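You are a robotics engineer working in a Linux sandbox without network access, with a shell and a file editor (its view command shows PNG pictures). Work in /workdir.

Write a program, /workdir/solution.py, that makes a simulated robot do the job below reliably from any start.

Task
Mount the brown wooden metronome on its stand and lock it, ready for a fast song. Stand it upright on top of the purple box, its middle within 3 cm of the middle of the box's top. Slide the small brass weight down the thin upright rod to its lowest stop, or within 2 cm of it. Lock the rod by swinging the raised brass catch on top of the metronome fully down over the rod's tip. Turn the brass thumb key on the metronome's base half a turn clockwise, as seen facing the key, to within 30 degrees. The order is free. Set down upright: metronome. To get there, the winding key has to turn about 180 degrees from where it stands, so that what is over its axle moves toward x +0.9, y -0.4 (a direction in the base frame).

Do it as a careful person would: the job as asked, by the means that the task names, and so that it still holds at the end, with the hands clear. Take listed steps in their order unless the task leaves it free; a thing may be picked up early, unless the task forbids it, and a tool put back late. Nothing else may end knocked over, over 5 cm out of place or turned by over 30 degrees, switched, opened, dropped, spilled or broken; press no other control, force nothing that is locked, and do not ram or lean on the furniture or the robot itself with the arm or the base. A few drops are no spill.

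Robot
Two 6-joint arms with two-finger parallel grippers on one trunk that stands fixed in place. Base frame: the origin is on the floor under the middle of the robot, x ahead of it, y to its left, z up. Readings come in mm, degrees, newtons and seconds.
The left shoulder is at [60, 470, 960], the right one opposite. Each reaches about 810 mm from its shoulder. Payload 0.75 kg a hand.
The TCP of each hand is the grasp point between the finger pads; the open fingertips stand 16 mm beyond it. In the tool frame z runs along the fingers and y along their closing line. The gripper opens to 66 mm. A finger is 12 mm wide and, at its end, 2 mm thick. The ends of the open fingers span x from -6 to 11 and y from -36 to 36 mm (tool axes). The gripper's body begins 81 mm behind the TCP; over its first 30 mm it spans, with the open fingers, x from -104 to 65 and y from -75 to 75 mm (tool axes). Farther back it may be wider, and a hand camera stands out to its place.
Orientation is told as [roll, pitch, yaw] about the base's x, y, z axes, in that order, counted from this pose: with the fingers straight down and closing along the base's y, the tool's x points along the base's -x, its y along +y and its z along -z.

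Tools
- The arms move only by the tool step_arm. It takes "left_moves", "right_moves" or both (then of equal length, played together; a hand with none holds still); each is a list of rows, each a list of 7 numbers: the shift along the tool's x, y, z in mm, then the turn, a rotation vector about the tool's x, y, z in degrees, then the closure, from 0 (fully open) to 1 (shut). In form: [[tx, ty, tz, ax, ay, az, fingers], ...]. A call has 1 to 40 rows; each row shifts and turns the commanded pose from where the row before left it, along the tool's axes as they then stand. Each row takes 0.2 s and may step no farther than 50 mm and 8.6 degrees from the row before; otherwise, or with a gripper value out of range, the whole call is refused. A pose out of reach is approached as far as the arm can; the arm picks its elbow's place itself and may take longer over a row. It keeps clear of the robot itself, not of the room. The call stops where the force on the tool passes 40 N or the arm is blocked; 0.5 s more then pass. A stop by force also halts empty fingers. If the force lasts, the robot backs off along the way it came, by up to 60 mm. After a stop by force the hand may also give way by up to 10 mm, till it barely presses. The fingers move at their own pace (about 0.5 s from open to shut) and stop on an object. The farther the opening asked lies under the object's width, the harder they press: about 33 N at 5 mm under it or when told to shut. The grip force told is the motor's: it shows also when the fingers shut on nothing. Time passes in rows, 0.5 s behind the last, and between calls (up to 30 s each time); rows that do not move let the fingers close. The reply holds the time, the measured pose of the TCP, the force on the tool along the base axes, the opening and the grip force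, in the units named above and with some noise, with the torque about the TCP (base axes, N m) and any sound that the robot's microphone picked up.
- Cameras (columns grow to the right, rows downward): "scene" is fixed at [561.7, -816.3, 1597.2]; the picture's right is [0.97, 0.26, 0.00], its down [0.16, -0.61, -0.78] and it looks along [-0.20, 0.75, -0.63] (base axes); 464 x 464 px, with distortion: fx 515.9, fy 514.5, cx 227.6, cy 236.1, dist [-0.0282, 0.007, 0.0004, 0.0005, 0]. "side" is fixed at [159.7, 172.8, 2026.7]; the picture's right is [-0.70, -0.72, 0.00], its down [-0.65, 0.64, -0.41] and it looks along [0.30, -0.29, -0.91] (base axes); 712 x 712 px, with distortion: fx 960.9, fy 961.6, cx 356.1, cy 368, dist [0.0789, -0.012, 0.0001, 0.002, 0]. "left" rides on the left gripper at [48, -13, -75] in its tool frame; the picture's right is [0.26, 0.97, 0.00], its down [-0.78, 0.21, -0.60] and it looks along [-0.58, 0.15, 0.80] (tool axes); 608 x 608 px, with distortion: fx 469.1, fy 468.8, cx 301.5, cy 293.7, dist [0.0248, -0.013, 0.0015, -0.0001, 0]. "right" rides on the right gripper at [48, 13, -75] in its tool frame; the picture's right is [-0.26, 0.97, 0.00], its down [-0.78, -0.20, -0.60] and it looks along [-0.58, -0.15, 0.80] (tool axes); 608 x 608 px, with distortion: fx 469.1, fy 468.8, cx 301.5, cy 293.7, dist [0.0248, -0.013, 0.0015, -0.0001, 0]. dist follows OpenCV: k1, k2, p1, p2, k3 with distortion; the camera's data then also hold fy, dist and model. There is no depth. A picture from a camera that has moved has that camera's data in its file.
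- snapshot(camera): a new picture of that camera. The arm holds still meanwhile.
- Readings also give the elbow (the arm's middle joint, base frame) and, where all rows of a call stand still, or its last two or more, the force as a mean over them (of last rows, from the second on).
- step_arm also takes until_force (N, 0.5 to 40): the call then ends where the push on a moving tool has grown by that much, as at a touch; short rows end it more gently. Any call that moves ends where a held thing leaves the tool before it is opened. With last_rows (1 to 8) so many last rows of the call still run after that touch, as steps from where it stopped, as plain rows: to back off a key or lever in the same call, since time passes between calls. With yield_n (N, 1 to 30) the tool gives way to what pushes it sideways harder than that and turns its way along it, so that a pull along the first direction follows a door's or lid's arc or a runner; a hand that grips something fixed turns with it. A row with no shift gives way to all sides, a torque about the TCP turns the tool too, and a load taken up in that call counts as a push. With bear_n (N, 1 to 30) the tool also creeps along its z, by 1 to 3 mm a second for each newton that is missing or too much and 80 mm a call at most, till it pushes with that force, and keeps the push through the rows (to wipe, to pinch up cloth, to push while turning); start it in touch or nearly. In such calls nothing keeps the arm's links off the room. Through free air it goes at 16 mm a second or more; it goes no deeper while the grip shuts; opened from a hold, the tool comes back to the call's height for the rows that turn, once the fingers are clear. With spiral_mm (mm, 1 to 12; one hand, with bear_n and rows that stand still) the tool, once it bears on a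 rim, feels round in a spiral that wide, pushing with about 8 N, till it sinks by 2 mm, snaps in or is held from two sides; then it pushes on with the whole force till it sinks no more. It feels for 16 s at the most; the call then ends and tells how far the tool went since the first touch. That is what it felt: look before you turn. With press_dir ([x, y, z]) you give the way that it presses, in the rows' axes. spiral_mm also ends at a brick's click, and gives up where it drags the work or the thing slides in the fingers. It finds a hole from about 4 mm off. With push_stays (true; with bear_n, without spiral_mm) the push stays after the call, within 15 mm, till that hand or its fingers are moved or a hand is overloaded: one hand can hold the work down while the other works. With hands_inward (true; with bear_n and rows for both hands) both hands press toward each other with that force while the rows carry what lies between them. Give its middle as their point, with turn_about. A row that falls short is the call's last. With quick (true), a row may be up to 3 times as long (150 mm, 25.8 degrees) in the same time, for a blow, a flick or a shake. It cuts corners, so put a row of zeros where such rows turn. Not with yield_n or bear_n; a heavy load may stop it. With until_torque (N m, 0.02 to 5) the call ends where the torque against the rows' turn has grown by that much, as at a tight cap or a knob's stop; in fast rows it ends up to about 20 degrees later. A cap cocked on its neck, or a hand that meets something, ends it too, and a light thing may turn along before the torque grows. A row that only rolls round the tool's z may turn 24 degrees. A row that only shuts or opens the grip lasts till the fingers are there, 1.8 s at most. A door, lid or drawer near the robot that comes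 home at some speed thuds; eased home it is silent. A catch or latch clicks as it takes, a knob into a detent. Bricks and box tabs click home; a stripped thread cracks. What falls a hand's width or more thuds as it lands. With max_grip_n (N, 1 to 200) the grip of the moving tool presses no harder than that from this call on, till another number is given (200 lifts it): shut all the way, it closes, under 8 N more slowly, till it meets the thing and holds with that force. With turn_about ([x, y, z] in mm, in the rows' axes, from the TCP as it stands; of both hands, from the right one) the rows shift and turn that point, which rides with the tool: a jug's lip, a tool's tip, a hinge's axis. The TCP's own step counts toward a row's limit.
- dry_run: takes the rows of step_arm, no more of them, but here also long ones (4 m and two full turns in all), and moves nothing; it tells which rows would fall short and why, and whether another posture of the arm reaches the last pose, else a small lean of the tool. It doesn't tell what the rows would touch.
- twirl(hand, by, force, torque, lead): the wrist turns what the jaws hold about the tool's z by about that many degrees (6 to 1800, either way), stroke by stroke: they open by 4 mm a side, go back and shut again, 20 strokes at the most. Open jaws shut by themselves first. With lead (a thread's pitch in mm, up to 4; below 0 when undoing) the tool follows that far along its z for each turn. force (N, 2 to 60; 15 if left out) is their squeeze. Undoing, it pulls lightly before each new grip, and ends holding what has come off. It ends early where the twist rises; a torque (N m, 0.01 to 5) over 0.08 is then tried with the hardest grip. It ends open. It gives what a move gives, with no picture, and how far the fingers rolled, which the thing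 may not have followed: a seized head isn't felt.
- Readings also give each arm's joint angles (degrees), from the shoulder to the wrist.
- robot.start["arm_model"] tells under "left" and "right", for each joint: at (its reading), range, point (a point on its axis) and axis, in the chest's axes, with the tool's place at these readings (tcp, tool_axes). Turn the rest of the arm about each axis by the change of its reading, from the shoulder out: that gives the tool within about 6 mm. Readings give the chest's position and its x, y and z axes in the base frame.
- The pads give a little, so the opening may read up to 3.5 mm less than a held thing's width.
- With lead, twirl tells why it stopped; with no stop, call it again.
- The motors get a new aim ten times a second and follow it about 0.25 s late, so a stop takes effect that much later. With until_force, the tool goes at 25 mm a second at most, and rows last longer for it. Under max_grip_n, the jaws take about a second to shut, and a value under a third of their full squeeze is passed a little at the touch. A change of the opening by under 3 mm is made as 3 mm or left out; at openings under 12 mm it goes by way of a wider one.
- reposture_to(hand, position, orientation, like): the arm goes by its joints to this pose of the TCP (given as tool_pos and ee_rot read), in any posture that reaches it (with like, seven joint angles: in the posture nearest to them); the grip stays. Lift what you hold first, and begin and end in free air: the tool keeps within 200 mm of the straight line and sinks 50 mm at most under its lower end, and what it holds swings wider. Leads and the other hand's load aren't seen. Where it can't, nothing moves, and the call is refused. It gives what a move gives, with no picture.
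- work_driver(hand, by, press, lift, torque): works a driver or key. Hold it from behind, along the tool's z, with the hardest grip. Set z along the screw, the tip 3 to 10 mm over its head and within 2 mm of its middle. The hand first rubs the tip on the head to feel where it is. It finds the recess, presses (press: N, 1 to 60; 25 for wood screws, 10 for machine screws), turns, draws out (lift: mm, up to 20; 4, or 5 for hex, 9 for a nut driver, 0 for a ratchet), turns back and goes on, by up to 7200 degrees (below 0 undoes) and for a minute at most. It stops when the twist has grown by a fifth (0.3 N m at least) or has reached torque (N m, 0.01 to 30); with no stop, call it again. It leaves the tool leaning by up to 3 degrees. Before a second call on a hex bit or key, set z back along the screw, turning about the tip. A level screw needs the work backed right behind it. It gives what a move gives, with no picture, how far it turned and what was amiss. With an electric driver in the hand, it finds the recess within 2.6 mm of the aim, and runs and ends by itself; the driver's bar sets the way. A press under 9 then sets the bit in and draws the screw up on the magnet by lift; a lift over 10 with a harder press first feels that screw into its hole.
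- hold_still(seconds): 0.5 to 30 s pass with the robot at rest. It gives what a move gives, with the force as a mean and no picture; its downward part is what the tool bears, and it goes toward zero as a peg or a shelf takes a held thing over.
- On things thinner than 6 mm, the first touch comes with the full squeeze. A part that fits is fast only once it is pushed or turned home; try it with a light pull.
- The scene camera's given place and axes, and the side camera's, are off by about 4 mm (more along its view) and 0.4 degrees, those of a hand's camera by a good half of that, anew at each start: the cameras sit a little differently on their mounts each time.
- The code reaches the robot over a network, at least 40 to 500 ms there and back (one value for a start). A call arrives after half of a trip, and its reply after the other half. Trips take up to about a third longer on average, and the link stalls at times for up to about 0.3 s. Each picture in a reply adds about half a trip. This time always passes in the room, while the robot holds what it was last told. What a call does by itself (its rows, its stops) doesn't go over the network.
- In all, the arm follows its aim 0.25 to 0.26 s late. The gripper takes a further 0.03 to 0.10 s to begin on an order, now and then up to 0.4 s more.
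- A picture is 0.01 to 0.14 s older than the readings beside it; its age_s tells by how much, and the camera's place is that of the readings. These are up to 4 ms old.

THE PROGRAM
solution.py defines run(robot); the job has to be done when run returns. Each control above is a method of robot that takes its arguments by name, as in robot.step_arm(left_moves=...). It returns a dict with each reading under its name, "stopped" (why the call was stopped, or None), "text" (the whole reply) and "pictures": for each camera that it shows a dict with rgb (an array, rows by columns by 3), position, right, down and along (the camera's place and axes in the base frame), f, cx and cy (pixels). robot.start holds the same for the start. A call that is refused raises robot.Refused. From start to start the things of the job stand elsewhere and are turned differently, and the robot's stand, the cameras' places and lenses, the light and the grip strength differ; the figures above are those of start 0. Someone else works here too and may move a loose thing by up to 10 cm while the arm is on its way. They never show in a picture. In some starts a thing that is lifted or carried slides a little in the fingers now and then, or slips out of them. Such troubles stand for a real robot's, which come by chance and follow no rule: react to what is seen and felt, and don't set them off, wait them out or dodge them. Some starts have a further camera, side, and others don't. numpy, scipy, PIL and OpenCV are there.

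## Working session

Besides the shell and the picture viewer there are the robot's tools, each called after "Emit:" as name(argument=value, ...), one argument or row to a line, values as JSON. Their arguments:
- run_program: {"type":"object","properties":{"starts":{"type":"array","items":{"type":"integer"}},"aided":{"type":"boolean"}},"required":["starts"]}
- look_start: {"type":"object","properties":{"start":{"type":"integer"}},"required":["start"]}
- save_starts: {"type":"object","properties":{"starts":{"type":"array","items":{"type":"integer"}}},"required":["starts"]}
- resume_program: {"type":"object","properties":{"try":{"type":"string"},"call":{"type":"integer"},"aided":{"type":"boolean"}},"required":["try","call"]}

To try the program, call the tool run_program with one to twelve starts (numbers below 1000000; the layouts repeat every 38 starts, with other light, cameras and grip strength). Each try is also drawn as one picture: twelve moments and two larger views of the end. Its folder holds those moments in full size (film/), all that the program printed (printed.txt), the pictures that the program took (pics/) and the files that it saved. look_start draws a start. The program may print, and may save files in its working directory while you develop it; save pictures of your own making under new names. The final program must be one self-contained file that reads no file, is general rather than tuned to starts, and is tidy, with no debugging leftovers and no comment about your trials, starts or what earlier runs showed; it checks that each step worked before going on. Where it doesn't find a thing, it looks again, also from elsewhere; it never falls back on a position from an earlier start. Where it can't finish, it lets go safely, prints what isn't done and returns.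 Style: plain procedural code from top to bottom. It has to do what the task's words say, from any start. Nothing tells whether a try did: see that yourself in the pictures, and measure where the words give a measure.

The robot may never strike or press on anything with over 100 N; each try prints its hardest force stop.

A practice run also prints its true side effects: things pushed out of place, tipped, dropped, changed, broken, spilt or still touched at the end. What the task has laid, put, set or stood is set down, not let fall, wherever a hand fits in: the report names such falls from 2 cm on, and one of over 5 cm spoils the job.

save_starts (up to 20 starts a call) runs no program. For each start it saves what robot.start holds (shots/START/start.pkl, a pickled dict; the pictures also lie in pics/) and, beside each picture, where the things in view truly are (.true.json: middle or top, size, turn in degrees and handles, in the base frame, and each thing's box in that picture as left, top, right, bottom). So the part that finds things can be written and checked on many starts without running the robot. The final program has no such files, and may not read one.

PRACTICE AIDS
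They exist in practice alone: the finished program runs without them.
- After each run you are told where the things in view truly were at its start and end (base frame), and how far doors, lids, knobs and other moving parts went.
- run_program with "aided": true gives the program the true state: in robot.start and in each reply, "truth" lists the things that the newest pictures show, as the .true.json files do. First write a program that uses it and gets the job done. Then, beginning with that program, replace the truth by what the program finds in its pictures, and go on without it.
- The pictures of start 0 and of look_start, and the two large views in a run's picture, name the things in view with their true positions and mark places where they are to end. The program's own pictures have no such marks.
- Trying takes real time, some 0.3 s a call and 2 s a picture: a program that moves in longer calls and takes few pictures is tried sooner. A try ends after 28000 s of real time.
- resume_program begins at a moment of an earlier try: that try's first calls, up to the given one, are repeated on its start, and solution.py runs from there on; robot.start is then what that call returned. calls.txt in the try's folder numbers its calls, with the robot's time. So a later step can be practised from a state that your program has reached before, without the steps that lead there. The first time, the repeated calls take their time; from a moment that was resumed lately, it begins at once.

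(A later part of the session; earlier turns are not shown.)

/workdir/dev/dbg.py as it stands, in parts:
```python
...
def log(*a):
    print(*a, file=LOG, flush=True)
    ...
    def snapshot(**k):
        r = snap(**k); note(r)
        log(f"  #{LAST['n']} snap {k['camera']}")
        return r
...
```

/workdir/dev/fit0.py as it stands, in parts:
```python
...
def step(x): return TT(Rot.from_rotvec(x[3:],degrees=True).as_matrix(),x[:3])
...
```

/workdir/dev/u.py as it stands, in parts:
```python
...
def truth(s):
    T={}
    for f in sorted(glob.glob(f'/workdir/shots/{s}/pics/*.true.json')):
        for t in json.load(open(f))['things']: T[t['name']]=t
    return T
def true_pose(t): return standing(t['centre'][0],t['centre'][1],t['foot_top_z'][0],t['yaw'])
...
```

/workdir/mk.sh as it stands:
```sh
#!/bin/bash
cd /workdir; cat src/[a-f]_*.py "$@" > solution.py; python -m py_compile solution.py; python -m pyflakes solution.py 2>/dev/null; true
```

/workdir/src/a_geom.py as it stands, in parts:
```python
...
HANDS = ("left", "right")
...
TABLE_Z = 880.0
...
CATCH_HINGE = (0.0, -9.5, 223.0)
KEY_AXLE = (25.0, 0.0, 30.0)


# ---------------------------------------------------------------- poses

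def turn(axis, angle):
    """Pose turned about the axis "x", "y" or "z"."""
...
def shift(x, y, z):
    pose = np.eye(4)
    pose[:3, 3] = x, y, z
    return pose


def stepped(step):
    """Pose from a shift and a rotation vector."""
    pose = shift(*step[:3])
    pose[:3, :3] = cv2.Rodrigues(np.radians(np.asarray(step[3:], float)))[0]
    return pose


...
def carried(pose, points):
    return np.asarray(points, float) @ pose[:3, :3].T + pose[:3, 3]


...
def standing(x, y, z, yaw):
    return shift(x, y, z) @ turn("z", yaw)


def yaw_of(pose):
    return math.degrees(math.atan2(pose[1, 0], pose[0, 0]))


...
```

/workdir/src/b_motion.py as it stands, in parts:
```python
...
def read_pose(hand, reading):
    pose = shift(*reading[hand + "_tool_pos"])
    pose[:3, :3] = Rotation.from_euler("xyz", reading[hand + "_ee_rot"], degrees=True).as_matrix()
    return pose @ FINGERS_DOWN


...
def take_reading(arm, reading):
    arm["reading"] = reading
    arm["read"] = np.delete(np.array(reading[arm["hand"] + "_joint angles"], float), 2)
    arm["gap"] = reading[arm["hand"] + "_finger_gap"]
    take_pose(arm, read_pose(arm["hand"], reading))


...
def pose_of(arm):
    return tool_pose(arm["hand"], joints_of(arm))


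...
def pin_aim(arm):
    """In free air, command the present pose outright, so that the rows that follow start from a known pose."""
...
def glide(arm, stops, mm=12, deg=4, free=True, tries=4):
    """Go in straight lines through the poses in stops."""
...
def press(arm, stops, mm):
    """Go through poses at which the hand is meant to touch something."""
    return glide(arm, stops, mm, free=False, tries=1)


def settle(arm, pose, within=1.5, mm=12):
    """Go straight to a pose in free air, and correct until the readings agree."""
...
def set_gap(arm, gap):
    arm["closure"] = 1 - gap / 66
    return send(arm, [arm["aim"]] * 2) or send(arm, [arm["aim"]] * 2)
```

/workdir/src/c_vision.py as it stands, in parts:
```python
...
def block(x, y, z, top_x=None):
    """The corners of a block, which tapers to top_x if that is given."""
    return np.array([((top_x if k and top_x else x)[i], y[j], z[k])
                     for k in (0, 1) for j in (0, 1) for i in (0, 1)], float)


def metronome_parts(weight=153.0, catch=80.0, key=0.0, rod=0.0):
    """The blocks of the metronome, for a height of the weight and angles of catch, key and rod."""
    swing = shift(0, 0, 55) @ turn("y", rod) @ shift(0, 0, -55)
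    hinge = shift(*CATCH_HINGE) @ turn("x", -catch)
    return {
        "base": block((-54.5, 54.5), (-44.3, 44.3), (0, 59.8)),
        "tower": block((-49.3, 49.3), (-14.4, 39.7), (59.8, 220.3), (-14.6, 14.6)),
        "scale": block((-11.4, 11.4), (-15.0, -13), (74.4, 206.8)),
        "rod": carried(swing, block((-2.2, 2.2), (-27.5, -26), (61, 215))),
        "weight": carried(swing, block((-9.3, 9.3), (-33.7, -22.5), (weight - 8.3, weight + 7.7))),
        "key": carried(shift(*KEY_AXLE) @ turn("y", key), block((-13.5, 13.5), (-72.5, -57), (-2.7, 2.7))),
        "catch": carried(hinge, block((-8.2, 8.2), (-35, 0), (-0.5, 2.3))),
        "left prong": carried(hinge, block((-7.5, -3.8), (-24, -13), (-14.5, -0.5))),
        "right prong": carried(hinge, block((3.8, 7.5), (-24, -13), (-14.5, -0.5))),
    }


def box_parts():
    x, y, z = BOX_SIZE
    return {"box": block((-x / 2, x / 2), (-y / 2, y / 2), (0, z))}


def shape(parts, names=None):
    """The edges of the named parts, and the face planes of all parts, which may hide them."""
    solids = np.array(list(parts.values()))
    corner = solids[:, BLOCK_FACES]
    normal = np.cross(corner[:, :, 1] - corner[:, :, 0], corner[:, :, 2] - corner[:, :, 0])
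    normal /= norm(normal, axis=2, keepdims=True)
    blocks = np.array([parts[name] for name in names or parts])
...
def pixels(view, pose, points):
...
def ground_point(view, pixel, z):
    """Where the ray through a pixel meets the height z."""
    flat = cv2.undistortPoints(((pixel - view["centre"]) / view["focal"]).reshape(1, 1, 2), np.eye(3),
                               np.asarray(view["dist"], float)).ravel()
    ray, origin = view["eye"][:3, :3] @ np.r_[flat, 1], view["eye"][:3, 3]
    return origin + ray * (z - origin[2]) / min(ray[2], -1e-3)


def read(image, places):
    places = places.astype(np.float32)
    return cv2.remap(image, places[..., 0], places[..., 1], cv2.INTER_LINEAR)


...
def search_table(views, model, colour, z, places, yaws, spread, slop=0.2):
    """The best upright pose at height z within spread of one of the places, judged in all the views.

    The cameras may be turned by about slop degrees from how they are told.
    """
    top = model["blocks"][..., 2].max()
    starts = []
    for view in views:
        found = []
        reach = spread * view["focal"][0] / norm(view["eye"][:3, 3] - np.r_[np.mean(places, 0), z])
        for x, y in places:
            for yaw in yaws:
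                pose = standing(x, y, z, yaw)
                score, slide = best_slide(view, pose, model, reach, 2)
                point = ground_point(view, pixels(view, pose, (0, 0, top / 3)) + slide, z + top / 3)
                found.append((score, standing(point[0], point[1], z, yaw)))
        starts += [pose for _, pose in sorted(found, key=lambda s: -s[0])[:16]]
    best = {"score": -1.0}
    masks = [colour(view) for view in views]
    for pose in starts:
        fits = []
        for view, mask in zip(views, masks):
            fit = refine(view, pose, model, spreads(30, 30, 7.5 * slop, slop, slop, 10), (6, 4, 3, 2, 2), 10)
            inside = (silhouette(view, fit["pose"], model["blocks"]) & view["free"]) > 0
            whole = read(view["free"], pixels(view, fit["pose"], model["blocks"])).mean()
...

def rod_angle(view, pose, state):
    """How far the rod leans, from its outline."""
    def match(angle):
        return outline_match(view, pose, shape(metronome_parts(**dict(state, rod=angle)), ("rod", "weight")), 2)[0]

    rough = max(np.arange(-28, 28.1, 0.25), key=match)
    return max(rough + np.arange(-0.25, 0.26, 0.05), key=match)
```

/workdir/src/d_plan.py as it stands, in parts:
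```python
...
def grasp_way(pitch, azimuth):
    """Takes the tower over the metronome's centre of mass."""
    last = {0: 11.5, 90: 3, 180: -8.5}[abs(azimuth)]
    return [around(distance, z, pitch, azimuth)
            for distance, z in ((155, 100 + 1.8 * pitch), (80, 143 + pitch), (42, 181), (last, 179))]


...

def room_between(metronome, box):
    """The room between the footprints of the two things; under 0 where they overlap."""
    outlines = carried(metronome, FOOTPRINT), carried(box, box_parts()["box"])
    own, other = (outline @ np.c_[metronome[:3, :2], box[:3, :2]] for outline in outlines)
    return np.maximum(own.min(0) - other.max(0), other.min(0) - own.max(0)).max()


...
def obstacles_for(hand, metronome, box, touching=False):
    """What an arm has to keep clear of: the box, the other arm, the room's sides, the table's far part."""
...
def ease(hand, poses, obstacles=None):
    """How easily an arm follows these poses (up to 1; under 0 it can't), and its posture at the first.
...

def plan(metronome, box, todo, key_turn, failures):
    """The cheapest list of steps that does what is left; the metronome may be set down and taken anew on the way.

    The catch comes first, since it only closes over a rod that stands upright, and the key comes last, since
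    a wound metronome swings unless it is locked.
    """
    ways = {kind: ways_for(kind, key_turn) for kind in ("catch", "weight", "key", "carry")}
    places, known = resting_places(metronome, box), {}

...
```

```bash
cd /workdir && grep -h "TIP" runs/018*/log.txt | cut -c1-420; python - <<'EOF'
import sys; sys.path.insert(0,'dev')
exec(open('dev/u.py').read())
from scipy.spatial import ConvexHull
P=np.concatenate(list(metronome_parts(catch=0).values()))
H=ConvexHull(P); eq=np.unique(H.equations.round(3),axis=0)
for com in ((0,6,77),(0,4,60),(0,2,45)):
    print(com)
    for e in eq:
        tri=[s for s,q in zip(H.simplices,H.equations) if abs(q-e).max()<.01]
        n=e[:3]; d=-(n@com+e[3]); p=com+d*n
        for s in tri:
            w=np.linalg.lstsq(np.r_[P[s].T,[[1,1,1]]],np.r_[p,1],rcond=None)[0]
            if w.min()>-1e-6: print('  down',n,'tilt',round(math.degrees(math.acos(-n[2])),1),'centre z',round(-(n@(0,0,112.5)+e[3]),1),'com z',round(d,1)); break
EOF
```

```text
NO TIP
TIP 90
TIPPED {'name': 'metronome', 'centre': [541.0, -214.0, 993.0], 'size': [110.0, 90.0, 225.0], 'yaw': 123.0, 'tilt': 52, 'foot_top_z': [880.0, 1105.0]}
TIPPED {'metronome': {'centre': [684.0, -377.0, 59.0], 'tilt': 96, 'yaw': 126.0}, 'metronome weight': {'centre': [686.0, -363.0, 32.0]}, 'metronome catch': {'centre': [759.0, -305.0, 23.0]}, 'winding key': {'centre': [587.0, -396.0, 18.0]}, 'metronome pendulum': {'centre': [575.0, -217.0, 1008.0]}}
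NO TIP
TIP 180
TIPPED {'name': 'metronome', 'centre': [366.0, -121.0, 974.0], 'size': [110.0, 90.0, 225.0], 'yaw': -98.0, 'tilt': 68, 'foot_top_z': [880.0, 1068.0]}
TIPPED {'metronome': {'centre': [359.0, -254.0, 45.0], 'tilt': 104, 'yaw': -76.0}, 'metronome weight': {'centre': [405.0, -322.0, 24.0]}, 'metronome catch': {'centre': [410.0, -348.0, 19.0]}, 'winding key': {'centre': [401.0, -167.0, 89.0]}, 'metronome pendulum': {'centre': [332.0, -119.0, 959.0]}}
NO TIP
TIP -90
TIPPED {'name': 'metronome', 'centre': [459.0, -253.0, 986.0], 'size': [110.0, 90.0, 225.0], 'yaw': -104.0, 'tilt': 58, 'foot_top_z': [880.0, 1092.0]}
TIPPED {'metronome': {'centre': [430.0, -215.0, 993.0], 'tilt': 0, 'yaw': -85.0}, 'metronome weight': {'centre': [402.0, -218.0, 1023.0]}, 'metronome catch': {'centre': [408.0, -217.0, 1115.0]}, 'winding key': {'centre': [370.0, -245.0, 910.0]}, 'metronome pendulum': {'centre': [403.0, -218.0, 1018.0]}}
(0, 6, 77)
  down [-0.97  -0.     0.241] tilt 103.9 centre z 40.2 com z 48.8
  down [-0.356 -0.929  0.099] tilt 95.7 centre z 55.3 com z 64.4
  down [ 0.    -0.696 -0.718] tilt 44.1 centre z 111.6 com z 90.3
  down [-0. -0. -1.] tilt 0.0 centre z 112.5 com z 77.0
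  down [0.    0.101 0.995] tilt 174.3 centre z 111.2 com z 146.0
  down [-0.     1.     0.029] tilt 91.7 centre z 42.7 com z 37.8
  down [ 0.97  -0.     0.241] tilt 103.9 centre z 40.2 com z 48.8
(0, 4, 60)
  down [-0.97  -0.     0.241] tilt 103.9 centre z 40.2 com z 52.9
  down [-0.356 -0.929  0.099] tilt 95.7 centre z 55.3 com z 64.3
  down [ 0.    -0.696 -0.718] tilt 44.1 centre z 111.6 com z 76.7
  down [-0. -0. -1.] tilt 0.0 centre z 112.5 com z 60.0
  down [0.    0.101 0.995] tilt 174.3 centre z 111.2 com z 163.1
  down [-0.     1.     0.029] tilt 91.7 centre z 42.7 com z 40.3
  down [ 0.97  -0.     0.241] tilt 103.9 centre z 40.2 com z 52.9
(0, 2, 45)
  down [-1. -0. -0.] tilt 90.0 centre z 54.5 com z 54.5
  down [-0.393 -0.92  -0.   ] tilt 90.0 centre z 62.2 com z 64.0
  down [-0.356 -0.929  0.099] tilt 95.7 centre z 55.3 com z 63.9
  down [-0. -0. -1.] tilt 0.0 centre z 112.5 com z 45.0
  down [0.    0.101 0.995] tilt 174.3 centre z 111.2 com z 178.2
  down [ 0.  1. -0.] tilt 90.0 centre z 44.3 com z 42.3
  down [ 1. -0. -0.] tilt 90.0 centre z 54.5 com z 54.5
```

```bash
cd /workdir && rm -rf src_v3 && cp -r src src_v3 && python - <<'EOF'
import re
def sub(f, a, b):
    f = 'src/' + f; s = open(f).read(); assert s.count(a) == 1, (f, a, s.count(a)); open(f, 'w').write(s.replace(a, b))
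sub('a_geom.py', 'KEY_AXLE = (25.0, 0.0, 30.0)\n', '''KEY_AXLE = (25.0, 0.0, 30.0)
# The ways in which the metronome can lie, by the azimuth of the side on top: what then points down, in its frame.
FALLEN = {0: (0, 1, 0.029), 90: (-0.97, 0, 0.241), -90: (0.97, 0, 0.241), 180: (-0.356, -0.929, 0.099)}
''')
sub('c_vision.py', '''def metronome_parts(weight=153.0, catch=80.0, key=0.0, rod=0.0):
    """The blocks of the metronome, for a height of the weight and angles of catch, key and rod."""
    swing = shift(0, 0, 55) @ turn("y", rod) @ shift(0, 0, -55)
    hinge = shift(*CATCH_HINGE) @ turn("x", -catch)
    return {
''', '''def metronome_parts(weight=153.0, catch=80.0, key=0.0, fallen=None):
    """The blocks of the metronome, for a height of the weight, angles of catch and key, and a way of lying."""
    hinge = shift(*CATCH_HINGE) @ turn("x", -catch)
    parts = {
''')
sub('c_vision.py', '''carried(swing, block((-2.2, 2.2), (-27.5, -26), (61, 215))),''', '''block((-2.2, 2.2), (-27.5, -26), (61, 215)),''')
sub('c_vision.py', '''carried(swing, block((-9.3, 9.3), (-33.7, -22.5), (weight - 8.3, weight + 7.7))),''', '''block((-9.3, 9.3), (-33.7, -22.5), (weight - 8.3, weight + 7.7)),''')
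sub('c_vision.py', '''(-14.5, -0.5))),
    }
''', '''(-14.5, -0.5))),
    }
    lying = tipped(fallen)
    return {name: carried(lying, corners) for name, corners in parts.items()}


def tipped(fallen, share=1.0):
    """The metronome's pose, in the frame in which it stood, after that share of a fall over an edge of its base."""
    if fallen is None:
        return np.eye(4)
    down = np.array(FALLEN[fallen])
    axis, edge = np.cross(down, (0, 0, -1)), down * (54, 44, 0)
    fall = share * math.degrees(math.acos(-down[2])) * axis / norm(axis)
    pose = shift(*edge) @ stepped(np.r_[0, 0, 0, fall]) @ shift(*-edge)
    return shift(0, 0, -carried(pose, list(metronome_parts(catch=0).values()))[..., 2].min()) @ pose
''')
sub('c_vision.py', '''    top = model["blocks"][..., 2].max()
    starts = []''', '''    middle = model["blocks"][:2].mean((0, 1))
    starts = []''')
sub('c_vision.py', '''                point = ground_point(view, pixels(view, pose, (0, 0, top / 3)) + slide, z + top / 3)
                found.append((score, standing(point[0], point[1], z, yaw)))
''', '''                point = ground_point(view, pixels(view, pose, middle) + slide, z + middle[2])
                found.append((score, shift(*(point - carried(pose, middle))) @ pose))
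''')
s = open('src/c_vision.py').read()
s = s[:s.index('def rod_angle')].rstrip() + '\n'
open('src/c_vision.py', 'w').write(s)

sub('d_plan.py', '''def room_between(''', '''def righting_way(fallen, drag, swing):
    """The poses of a fallen metronome as it is stood up; on the way its base may be dragged and swung round."""
    toward_top = np.array(FALLEN[fallen]) * (1, 1, 0)
    return [shift(*(s * drag * toward_top)) @ turn("z", s * swing) @ tipped(fallen, 1 - s) for s in np.linspace(0, 1, 11)]


def room_between(''')
sub('d_plan.py', '''def plan(metronome''', '''def plan_righting(place, box, fallen, failures):
    """The easiest step that stands up the metronome, which has fallen from this place; None if there is none."""
    found, lying = [], place @ tipped(fallen)
    arcs = {(drag, swing): righting_way(fallen, drag, swing) for drag in (0, 70, 140) for swing in (0, -30, 30, -60, 60)}
    for hand, pitch in itertools.product(HANDS, (30, 20, 40, 10, 50, 0)):
        way, name = grasp_way(pitch, fallen), ("righting", hand, pitch, fallen)
        for (drag, swing), arc in arcs.items():
            if room_between(place @ arc[-1], box) > 5:
                poses = [lying @ pose for pose in way] + [place @ pose @ way[3] for pose in arc] \\
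                    + [place @ arc[-1] @ pose for pose in way[2:0:-1]]
                score, joints = ease(hand, poses, obstacles_for(hand, lying, box, True))
                score = min(score, 1 - drag / 400 - abs(swing) / 200) * 0.6 ** failures.count(name)
                found.append({"kind": "righting", "hand": hand, "name": name, "joints": joints, "score": score,
                              "way": [tipped(fallen) @ pose for pose in way], "arc": arc})
    return max((step for step in found if step["score"] > 0), key=lambda step: step["score"], default=None)


def plan(metronome''')
EOF
cat > dev/t29.py <<'EOF'
exec(open('u.py').read())
rng=np.random.default_rng(int(sys.argv[1])); n=ok=0
for s in range(38):
    T=truth(s); met=true_pose(T['metronome']); box=true_pose(T['pedal box'])
    u=rng.uniform(0,1); p=met[:3,3]+u*(box[:3,3]-met[:3,3]); place=standing(p[0],p[1],TABLE_Z,yaw_of(met)+rng.uniform(-60,60))
    if room_between(place,box)<10: place=met
    for side in FALLEN:
        L=place@tipped(side); pts=carried(L,[(0,0,z) for z in (0,60,120,200)])
        if min(norm(q[:2]-box[:2,3]) for q in pts)<100 or pts[1,0]<290 or abs(pts[1,1])>280: continue
        t=time.time(); st=plan_righting(place,box,side,[]); n+=1; ok+=st is not None
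        print(f"{s}/{side}:{(st['hand'][0]+str(st['name'][2])+'='+format(st['score'],'.1f')) if st else '--'}",end=' ',flush=True)
print('\n',ok,n,time.time()-t)
EOF
cd dev; python t29.py 0
```

```text
0/0:-- 0/90:r0=0.1 0/-90:-- 1/0:r10=0.1 1/90:r30=0.4 1/180:-- 2/90:-- 2/-90:-- 2/180:l30=0.4 3/0:-- 3/90:-- 3/180:-- 4/-90:-- 4/180:-- 5/0:-- 5/90:-- 5/-90:r30=0.4 5/180:-- 6/0:r0=0.5 6/180:-- 7/90:-- 7/180:-- 8/0:-- 8/90:-- 8/-90:-- 8/180:r0=0.5 9/0:-- 9/90:-- 9/-90:-- 9/180:-- 10/0:-- 10/90:-- 10/-90:l30=0.4 10/180:-- 11/0:-- 11/-90:-- 11/180:-- 12/0:-- 12/90:-- 12/180:-- 13/0:-- 13/90:-- 13/-90:-- 13/180:r10=0.5 14/0:-- 14/90:-- 14/-90:-- 14/180:r0=0.4 15/0:-- 15/-90:r0=0.4 15/180:-- 16/0:-- 16/90:-- 16/-90:-- 16/180:-- 17/-90:-- 17/180:r10=0.7 18/0:-- 18/90:-- 18/-90:-- 19/0:-- 19/90:-- 19/-90:-- 19/180:r20=0.8 20/0:-- 20/90:-- 20/-90:-- 21/0:-- 21/-90:-- 21/180:-- 22/0:-- 22/90:-- 22/-90:-- 23/90:r10=0.4 23/-90:l30=0.4 23/180:-- 24/0:-- 24/90:-- 24/-90:-- 24/180:-- 25/90:-- 25/-90:-- 25/180:-- 26/90:-- 26/-90:-- 26/180:-- 27/0:-- 27/-90:-- 27/180:-- 28/90:-- 28/-90:-- 28/180:-- 29/0:-- 29/90:-- 29/-90:-- 29/180:-- 30/0:-- 30/-90:-- 30/180:-- 31/0:-- 31/90:-- 31/-90:-- 31/180:-- 32/0:-- 32/90:-- 32/-90:-- 32/180:-- 33/90:r30=0.4 33/-90:l30=0.2 34/0:-- 34/-90:-- 34/180:-- 35/0:-- 35/90:r0=0.1 35/-90:-- 35/180:-- 36/0:-- 36/90:-- 36/180:r0=0.8 37/0:r50=0.5 37/90:-- 37/180:-- 
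 20 122 0.20154452323913574
```

```bash
cd /workdir && cat runs/014_start109/exp.txt; python - <<'EOF'
import glob,re,collections
# per carry: grasp type, time held, outcome
for pat in ('012','013','016','017'):
  out=[]
  for d in sorted(glob.glob(f'runs/{pat}_*')):
    L=open(d+'/log.txt').read().split('\n'); g0=None; pg=66
    for l in L:
        m=re.search(r't=(\S+) .*gap=(\S+)',l)
        if not m: continue
        t,g=float(m[1]),float(m[2])
        if g0 is None and pg>60 and 40<g<60: g0,t0,gm,ev=g,t,g,None
        elif g0 is not None:
            if g>60: out.append(f"{d.split('start')[1]}:{'S' if g0>53.5 else 'T'}{t-t0:.0f}s"+(f"[{g0-gm:.0f}@{ev:.0f}]" if ev else '')); g0=None
            else:
                if g<g0-1.2 and not ev: ev=t-t0
                gm=min(gm,g)
        pg=g
  print(pat,' '.join(out))
EOF
```

```text
still 102.2 z 1117.1 gap 50.4 grip 30.0 (1058.0, 0) 
slow 103.8 z 1117.6 gap 50.4 grip 29.7 (1058.0, 0) 
slow 105.4 z 1118.6 gap 50.4 grip 29.7 (1058.0, 1) 
slow 107.0 z 1121.8 gap 50.4 grip 29.6 (1061.0, 2) 
slow 108.6 z 1126.4 gap 50.4 grip 30.2 (1065.0, 2) 
slow 110.2 z 1130.7 gap 50.4 grip 30.0 (1069.0, 3) 
slow 112.3 z 1154.2 gap 35.3 grip 29.3 (1058.0, 0) stopped in row 5 (right hand): the held thing left the tool;
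012 38:T15s 40:T15s 46:T16s 46:S13s 50:S11s 52:S12s 57:T10s 57:S9s 57:T12s 57:T15s 66:T14s 66:T15s 69:T9s 69:T8s 74:T11s 74:T15s[2@8] 74:T17s
013 101:S15s 107:T11s 107:T13s 107:T14s 109:S13s 111:S13s 111:T60s[49@2] 111:T14s 113:S15s 80:S15s 82:T22s[49@6] 82:T4s[50@3] 82:T14s[2@7] 85:T21s 85:T22s 85:T23s 85:T22s 87:T22s 87:T22s 87:T27s 87:S16s 87:T15s 88:T12s 88:T61s[48@3] 88:S14s 89:T13s 89:S16s 90:S13s 90:S16s
016 101:T11s 101:T17s 103:S18s 104:T12s 104:T19s[3@4] 109:T14s 109:T10s 111:T3s[25@2] 111:T17s[2@9] 111:T13s 111:T15s 78:T16s 80:S20s 80:S12s 82:T18s[2@4] 82:T16s 85:S14s 85:T16s 87:S16s 87:T18s 88:T12s[1@5] 88:T9s[17@4] 88:T16s 95:T12s 95:T14s 95:T18s
017 114:T17s 115:T14s 115:T20s 117:T16s 118:S18s 118:S10s 119:T17s 121:T12s 121:T17s 122:T21s 122:S17s 124:S19s 129:T16s 130:T13s 130:T16s 131:T5s[48@4] 132:T6s[47@4] 132:T16s
```

```bash
cd /workdir && rm -rf src_right && cp -r src src_right && cp src_v3/*.py src/ && python - <<'EOF'
import re
def sub(f, a, b):
    f = 'src/' + f; s = open(f).read(); assert s.count(a) == 1, (f, a, s.count(a)); open(f, 'w').write(s.replace(a, b))
sub('c_vision.py', '''def metronome_parts(weight=153.0, catch=80.0, key=0.0, rod=0.0):
    """The blocks of the metronome, for a height of the weight and angles of catch, key and rod."""
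    swing = shift(0, 0, 55) @ turn("y", rod) @ shift(0, 0, -55)
''', '''def metronome_parts(weight=153.0, catch=80.0, key=0.0):
    """The blocks of the metronome, for a height of the weight and angles of catch and key."""
''')
sub('c_vision.py', '''carried(swing, block((-2.2, 2.2), (-27.5, -26), (61, 215))),''', '''block((-2.2, 2.2), (-27.5, -26), (61, 215)),''')
sub('c_vision.py', '''carried(swing, block((-9.3, 9.3), (-33.7, -22.5), (weight - 8.3, weight + 7.7))),''', '''block((-9.3, 9.3), (-33.7, -22.5), (weight - 8.3, weight + 7.7)),''')
s = open('src/c_vision.py').read()
s = s[:s.index('def rod_angle')].rstrip() + '\n'
open('src/c_vision.py', 'w').write(s)
EOF
grep -c "low across" src/e_steps.py
grep -n "gap=54\|gap=48.6" runs/013_start111/log.txt | cut -c1-120 | sed -n '1p;$p'; grep -n "gap=54" runs/013_start88/log.txt | cut -c1-150 | head -1
cat > dev/e10.py <<'EOF'
def run(robot):
    r = robot.start; hand = "right" if r["right_finger_gap"] < 60 else "left"
    arm = {"robot": robot, "hand": hand, "aim": read_pose(hand, r), "aim_known": False, "closure": 1.0, "loaded": False, "clicks": 0,
           "side": np.zeros(6), "trail": np.zeros((2, 6)), "offsets": np.zeros(6)}
    take_reading(arm, r); home = pose_of(arm); out = open("exp.txt", "w")
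    def rel():
        m = [t for t in robot.snapshot(camera="scene")["truth"] if t["name"] == "metronome"][0]
        return pose_of(arm)[2, 3] - m["centre"][2], m
    _, m0 = rel(); M0 = standing(*m0["centre"], m0["yaw"]); held = inv(M0) @ home
    pin_aim(arm)
    for rep in range(8):
        arm["loaded"] = True; h0, _ = rel(); line = [f"g{arm['gap']} f{arm['reading'][hand + '_grip_force']}"]
        for k in range(5):
            ok = glide(arm, [shift(0, 12 * (-1) ** k, 30) @ home], 8, free=False, tries=1)
            h, m = rel(); line.append(f"{h - h0:.0f}" + "" * ok + "!" * (not ok))
            if arm["gap"] < 25 or not ok: break
        print(*line, file=out, flush=True)
        if arm["gap"] > 25: press(arm, [shift(0, 0, h - h0 - 6) @ home], 6)
        arm["loaded"] = False; set_gap(arm, 66); _, m = rel()
        if m["tilt"] > 5: return
        home = standing(*m["centre"], m["yaw"]) @ held
        settle(arm, home); set_gap(arm, 0)
EOF
./mk.sh dev/e10.py
```

```text
1
35:  #25 t=53.9 r 2r f=[-7 -8  0] gap=54.8 z=1062 q=[ 35  17  90  77  43 -96] | M [463 -33 993] y80 t0 B [616  11] w=45.
66:  #48 t=96.4 r 2r f=[ -6 -14   0] gap=48.6 z=1074 q=[ 64  15  88 -62  46  74] | M [423 -31 993] y109 t0 B [616  11] w
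119:  #88 t=217.9 l 2r f=[-9 11  0] gap=54.7 z=1076 q=[ 41  18 103 -17 -34  19] | M [464   3 993] y-54 t0 B [630 183] w=26.9 c=0.0 k=0.0 p=0.4  
```

Emit:
resume_program(
  try="013_start111",
  call=25,
  aided=true,
)

```text
start 111: the program ran to its end; ended at 171 s after 135 calls; force stops 0; side effects: metronome is still touched; picture: runs/019_start111/film.png
truly, at the start (base frame, mm): metronome middle [464.0, -33.0, 993.0], turned 81.0 degrees; pedal box middle [616.0, 11.0, 912.0], turned 150.0 degrees; metronome weight middle [491.0, -37.0, 1033.0], slid to 45.0 (shut 0.0, open 90.0); metronome catch middle [480.0, -36.0, 1119.0], turned to 80.0 degrees (shut 0.0, open 80.0); winding key middle [529.0, -18.0, 910.0], turned to -0.0 degrees (shut 0.0, open 360.0)
truly, at the end (base frame, mm): metronome middle [460.0, -34.0, 993.0], turned 92.0 degrees; pedal box middle [617.0, 10.0, 912.0], turned 150.0 degrees; metronome weight middle [487.0, -31.0, 1029.0], slid to 39.9 (shut 0.0, open 90.0); metronome catch middle [474.0, -33.0, 1120.0], turned to 80.0 degrees (shut 0.0, open 80.0); winding key middle [522.0, -7.0, 912.0], turned to -0.0 degrees (shut 0.0, open 360.0); metronome pendulum middle [486.0, -31.0, 1020.0], turned to 1.1 degrees (shut -28.0, open 28.0)
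truly, parts that move: metronome weight slides from 0 (shut) to 90 (open) mm: 45 at the start, 39.9 to 45 on the way, 39.9 at the end; metronome catch turns from 0 (shut) to 80 (open) degrees: 80 at the start, -0 to 80 on the way, 80 at the end; winding key turns from 0 (shut) to 360 (open) degrees: -0 at the start, -0 to -0 on the way, -0 at the end; metronome pendulum turns from -28 (shut) to 28 (open) degrees: 0 at the start, -0.3 to 2.1 on the way, 1.1 at the end
```

Emit:
resume_program(
  try="013_start109",
  call=26,
  aided=true,
)

```text
start 109: the program ran to its end; ended at 178 s after 132 calls; force stops 0; side effects: metronome is still touched; picture: runs/020_start109/film.png
truly, at the start (base frame, mm): metronome middle [353.0, -22.0, 993.0], turned 96.0 degrees; pedal box middle [502.0, -12.0, 912.0], turned 93.0 degrees; metronome weight middle [381.0, -19.0, 1033.0], slid to 45.0 (shut 0.0, open 90.0); metronome catch middle [369.0, -20.0, 1119.0], turned to 80.0 degrees (shut 0.0, open 80.0); winding key middle [412.0, 9.0, 910.0], turned to -0.0 degrees (shut 0.0, open 360.0)
truly, at the end (base frame, mm): metronome middle [352.0, -22.0, 993.0], turned 99.0 degrees; pedal box middle [502.0, -12.0, 912.0], turned 93.0 degrees; metronome weight middle [379.0, -18.0, 1029.0], slid to 40.8 (shut 0.0, open 90.0); metronome catch middle [371.0, -19.0, 1117.0], turned to 67.6 degrees (shut 0.0, open 80.0); winding key middle [409.0, 12.0, 910.0], turned to 0.0 degrees (shut 0.0, open 360.0); metronome pendulum middle [378.0, -18.0, 1018.0], turned to -0.0 degrees (shut -28.0, open 28.0)
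truly, parts that move: metronome weight slides from 0 (shut) to 90 (open) mm: 45 at the start, 40.8 to 45 on the way, 40.8 at the end; metronome catch turns from 0 (shut) to 80 (open) degrees: 80 at the start, -0 to 80 on the way, 67.6 at the end; winding key turns from 0 (shut) to 360 (open) degrees: -0 at the start, -0 to -0 on the way, 0 at the end; metronome pendulum turns from -28 (shut) to 28 (open) degrees: 0 at the start, -0.7 to 0.5 on the way, -0 at the end
```

Emit:
resume_program(
  try="017_start132",
  call=24,
  aided=true,
)

```text
start 132: the program ran to its end; ended at 171 s after 127 calls; force stops 0; side effects: metronome is still touched; picture: runs/021_start132/film.png
truly, at the start (base frame, mm): metronome middle [415.0, -115.0, 993.0], turned 145.0 degrees; pedal box middle [586.0, 73.0, 912.0], turned -48.0 degrees; metronome weight middle [431.0, -92.0, 1033.0], slid to 45.0 (shut 0.0, open 90.0); metronome catch middle [424.0, -102.0, 1119.0], turned to 80.0 degrees (shut 0.0, open 80.0); winding key middle [430.0, -50.0, 910.0], turned to -0.0 degrees (shut 0.0, open 360.0); metronome pendulum middle [431.0, -93.0, 1018.0], turned to 0.0 degrees (shut -28.0, open 28.0)
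truly, at the end (base frame, mm): metronome middle [428.0, -105.0, 993.0], turned 146.0 degrees; pedal box middle [586.0, 73.0, 912.0], turned -48.0 degrees; metronome weight middle [443.0, -82.0, 1009.0], slid to 21.1 (shut 0.0, open 90.0); metronome catch middle [443.0, -83.0, 1100.0], turned to -0.0 degrees (shut 0.0, open 80.0); winding key middle [442.0, -39.0, 910.0], turned to -0.0 degrees (shut 0.0, open 360.0); metronome pendulum middle [442.0, -82.0, 1019.0], turned to 0.4 degrees (shut -28.0, open 28.0)
truly, parts that move: metronome weight slides from 0 (shut) to 90 (open) mm: 45 at the start, 21.1 to 45 on the way, 21.1 at the end; metronome catch turns from 0 (shut) to 80 (open) degrees: 80 at the start, -0 to 80 on the way, -0 at the end; winding key turns from 0 (shut) to 360 (open) degrees: -0 at the start, -0 to -0 on the way, -0 at the end; metronome pendulum turns from -28 (shut) to 28 (open) degrees: 0 at the start, -0.4 to 0.4 on the way, 0.4 at the end
```

```bash
cd /workdir && tail -n 20 runs/019*/exp.txt runs/02*/exp.txt
```

```text
==> runs/019_start111/exp.txt <==
g54.8 f26.5 0 -0 -1 0 -0
g54.8 f27.3 19 19 19 19 19
g54.8 f27.2 -0 -0 0 0 -0
g54.8 f27.0 0 -0 1 1 0
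g54.8 f27.0 -0 0 0 -1 -1
g54.8 f26.8 30 30 30 30 31
g54.8 f26.9 -0 -0 1 -0 -0
g54.8 f26.9 34 39 41 41 41

==> runs/020_start109/exp.txt <==
g54.7 f29.8 26 27 28 27 28
g54.7 f30.5 1 0 1 -0 7
g54.7 f30.6 1 1 1 -0 1
g54.7 f30.3 1 0 0 0 0
g54.7 f30.3 0 -0 1 0 1
g54.7 f30.0 0 -1 1 -1 1
g54.7 f29.9 0 -0 1 0 0
g54.7 f30.3 30 29 29 29 30

==> runs/021_start132/exp.txt <==
g47.3 f33.3 0 0 -0 1 1
g46.4 f33.3 1 1 1 1 0
g47.1 f33.4 1 -0 0 -0 1
g47.1 f33.1 37!
g47.1 f33.0 3 3 4 4 3
g47.4 f32.9 1 0 1 0 -0
g47.1 f33.5 1 0 0 0 1
g47.3 f32.8 1 1 0 0 1
```

```bash
cd /workdir && ./mk.sh dev/dbg.py
```

```text
(no output)
```

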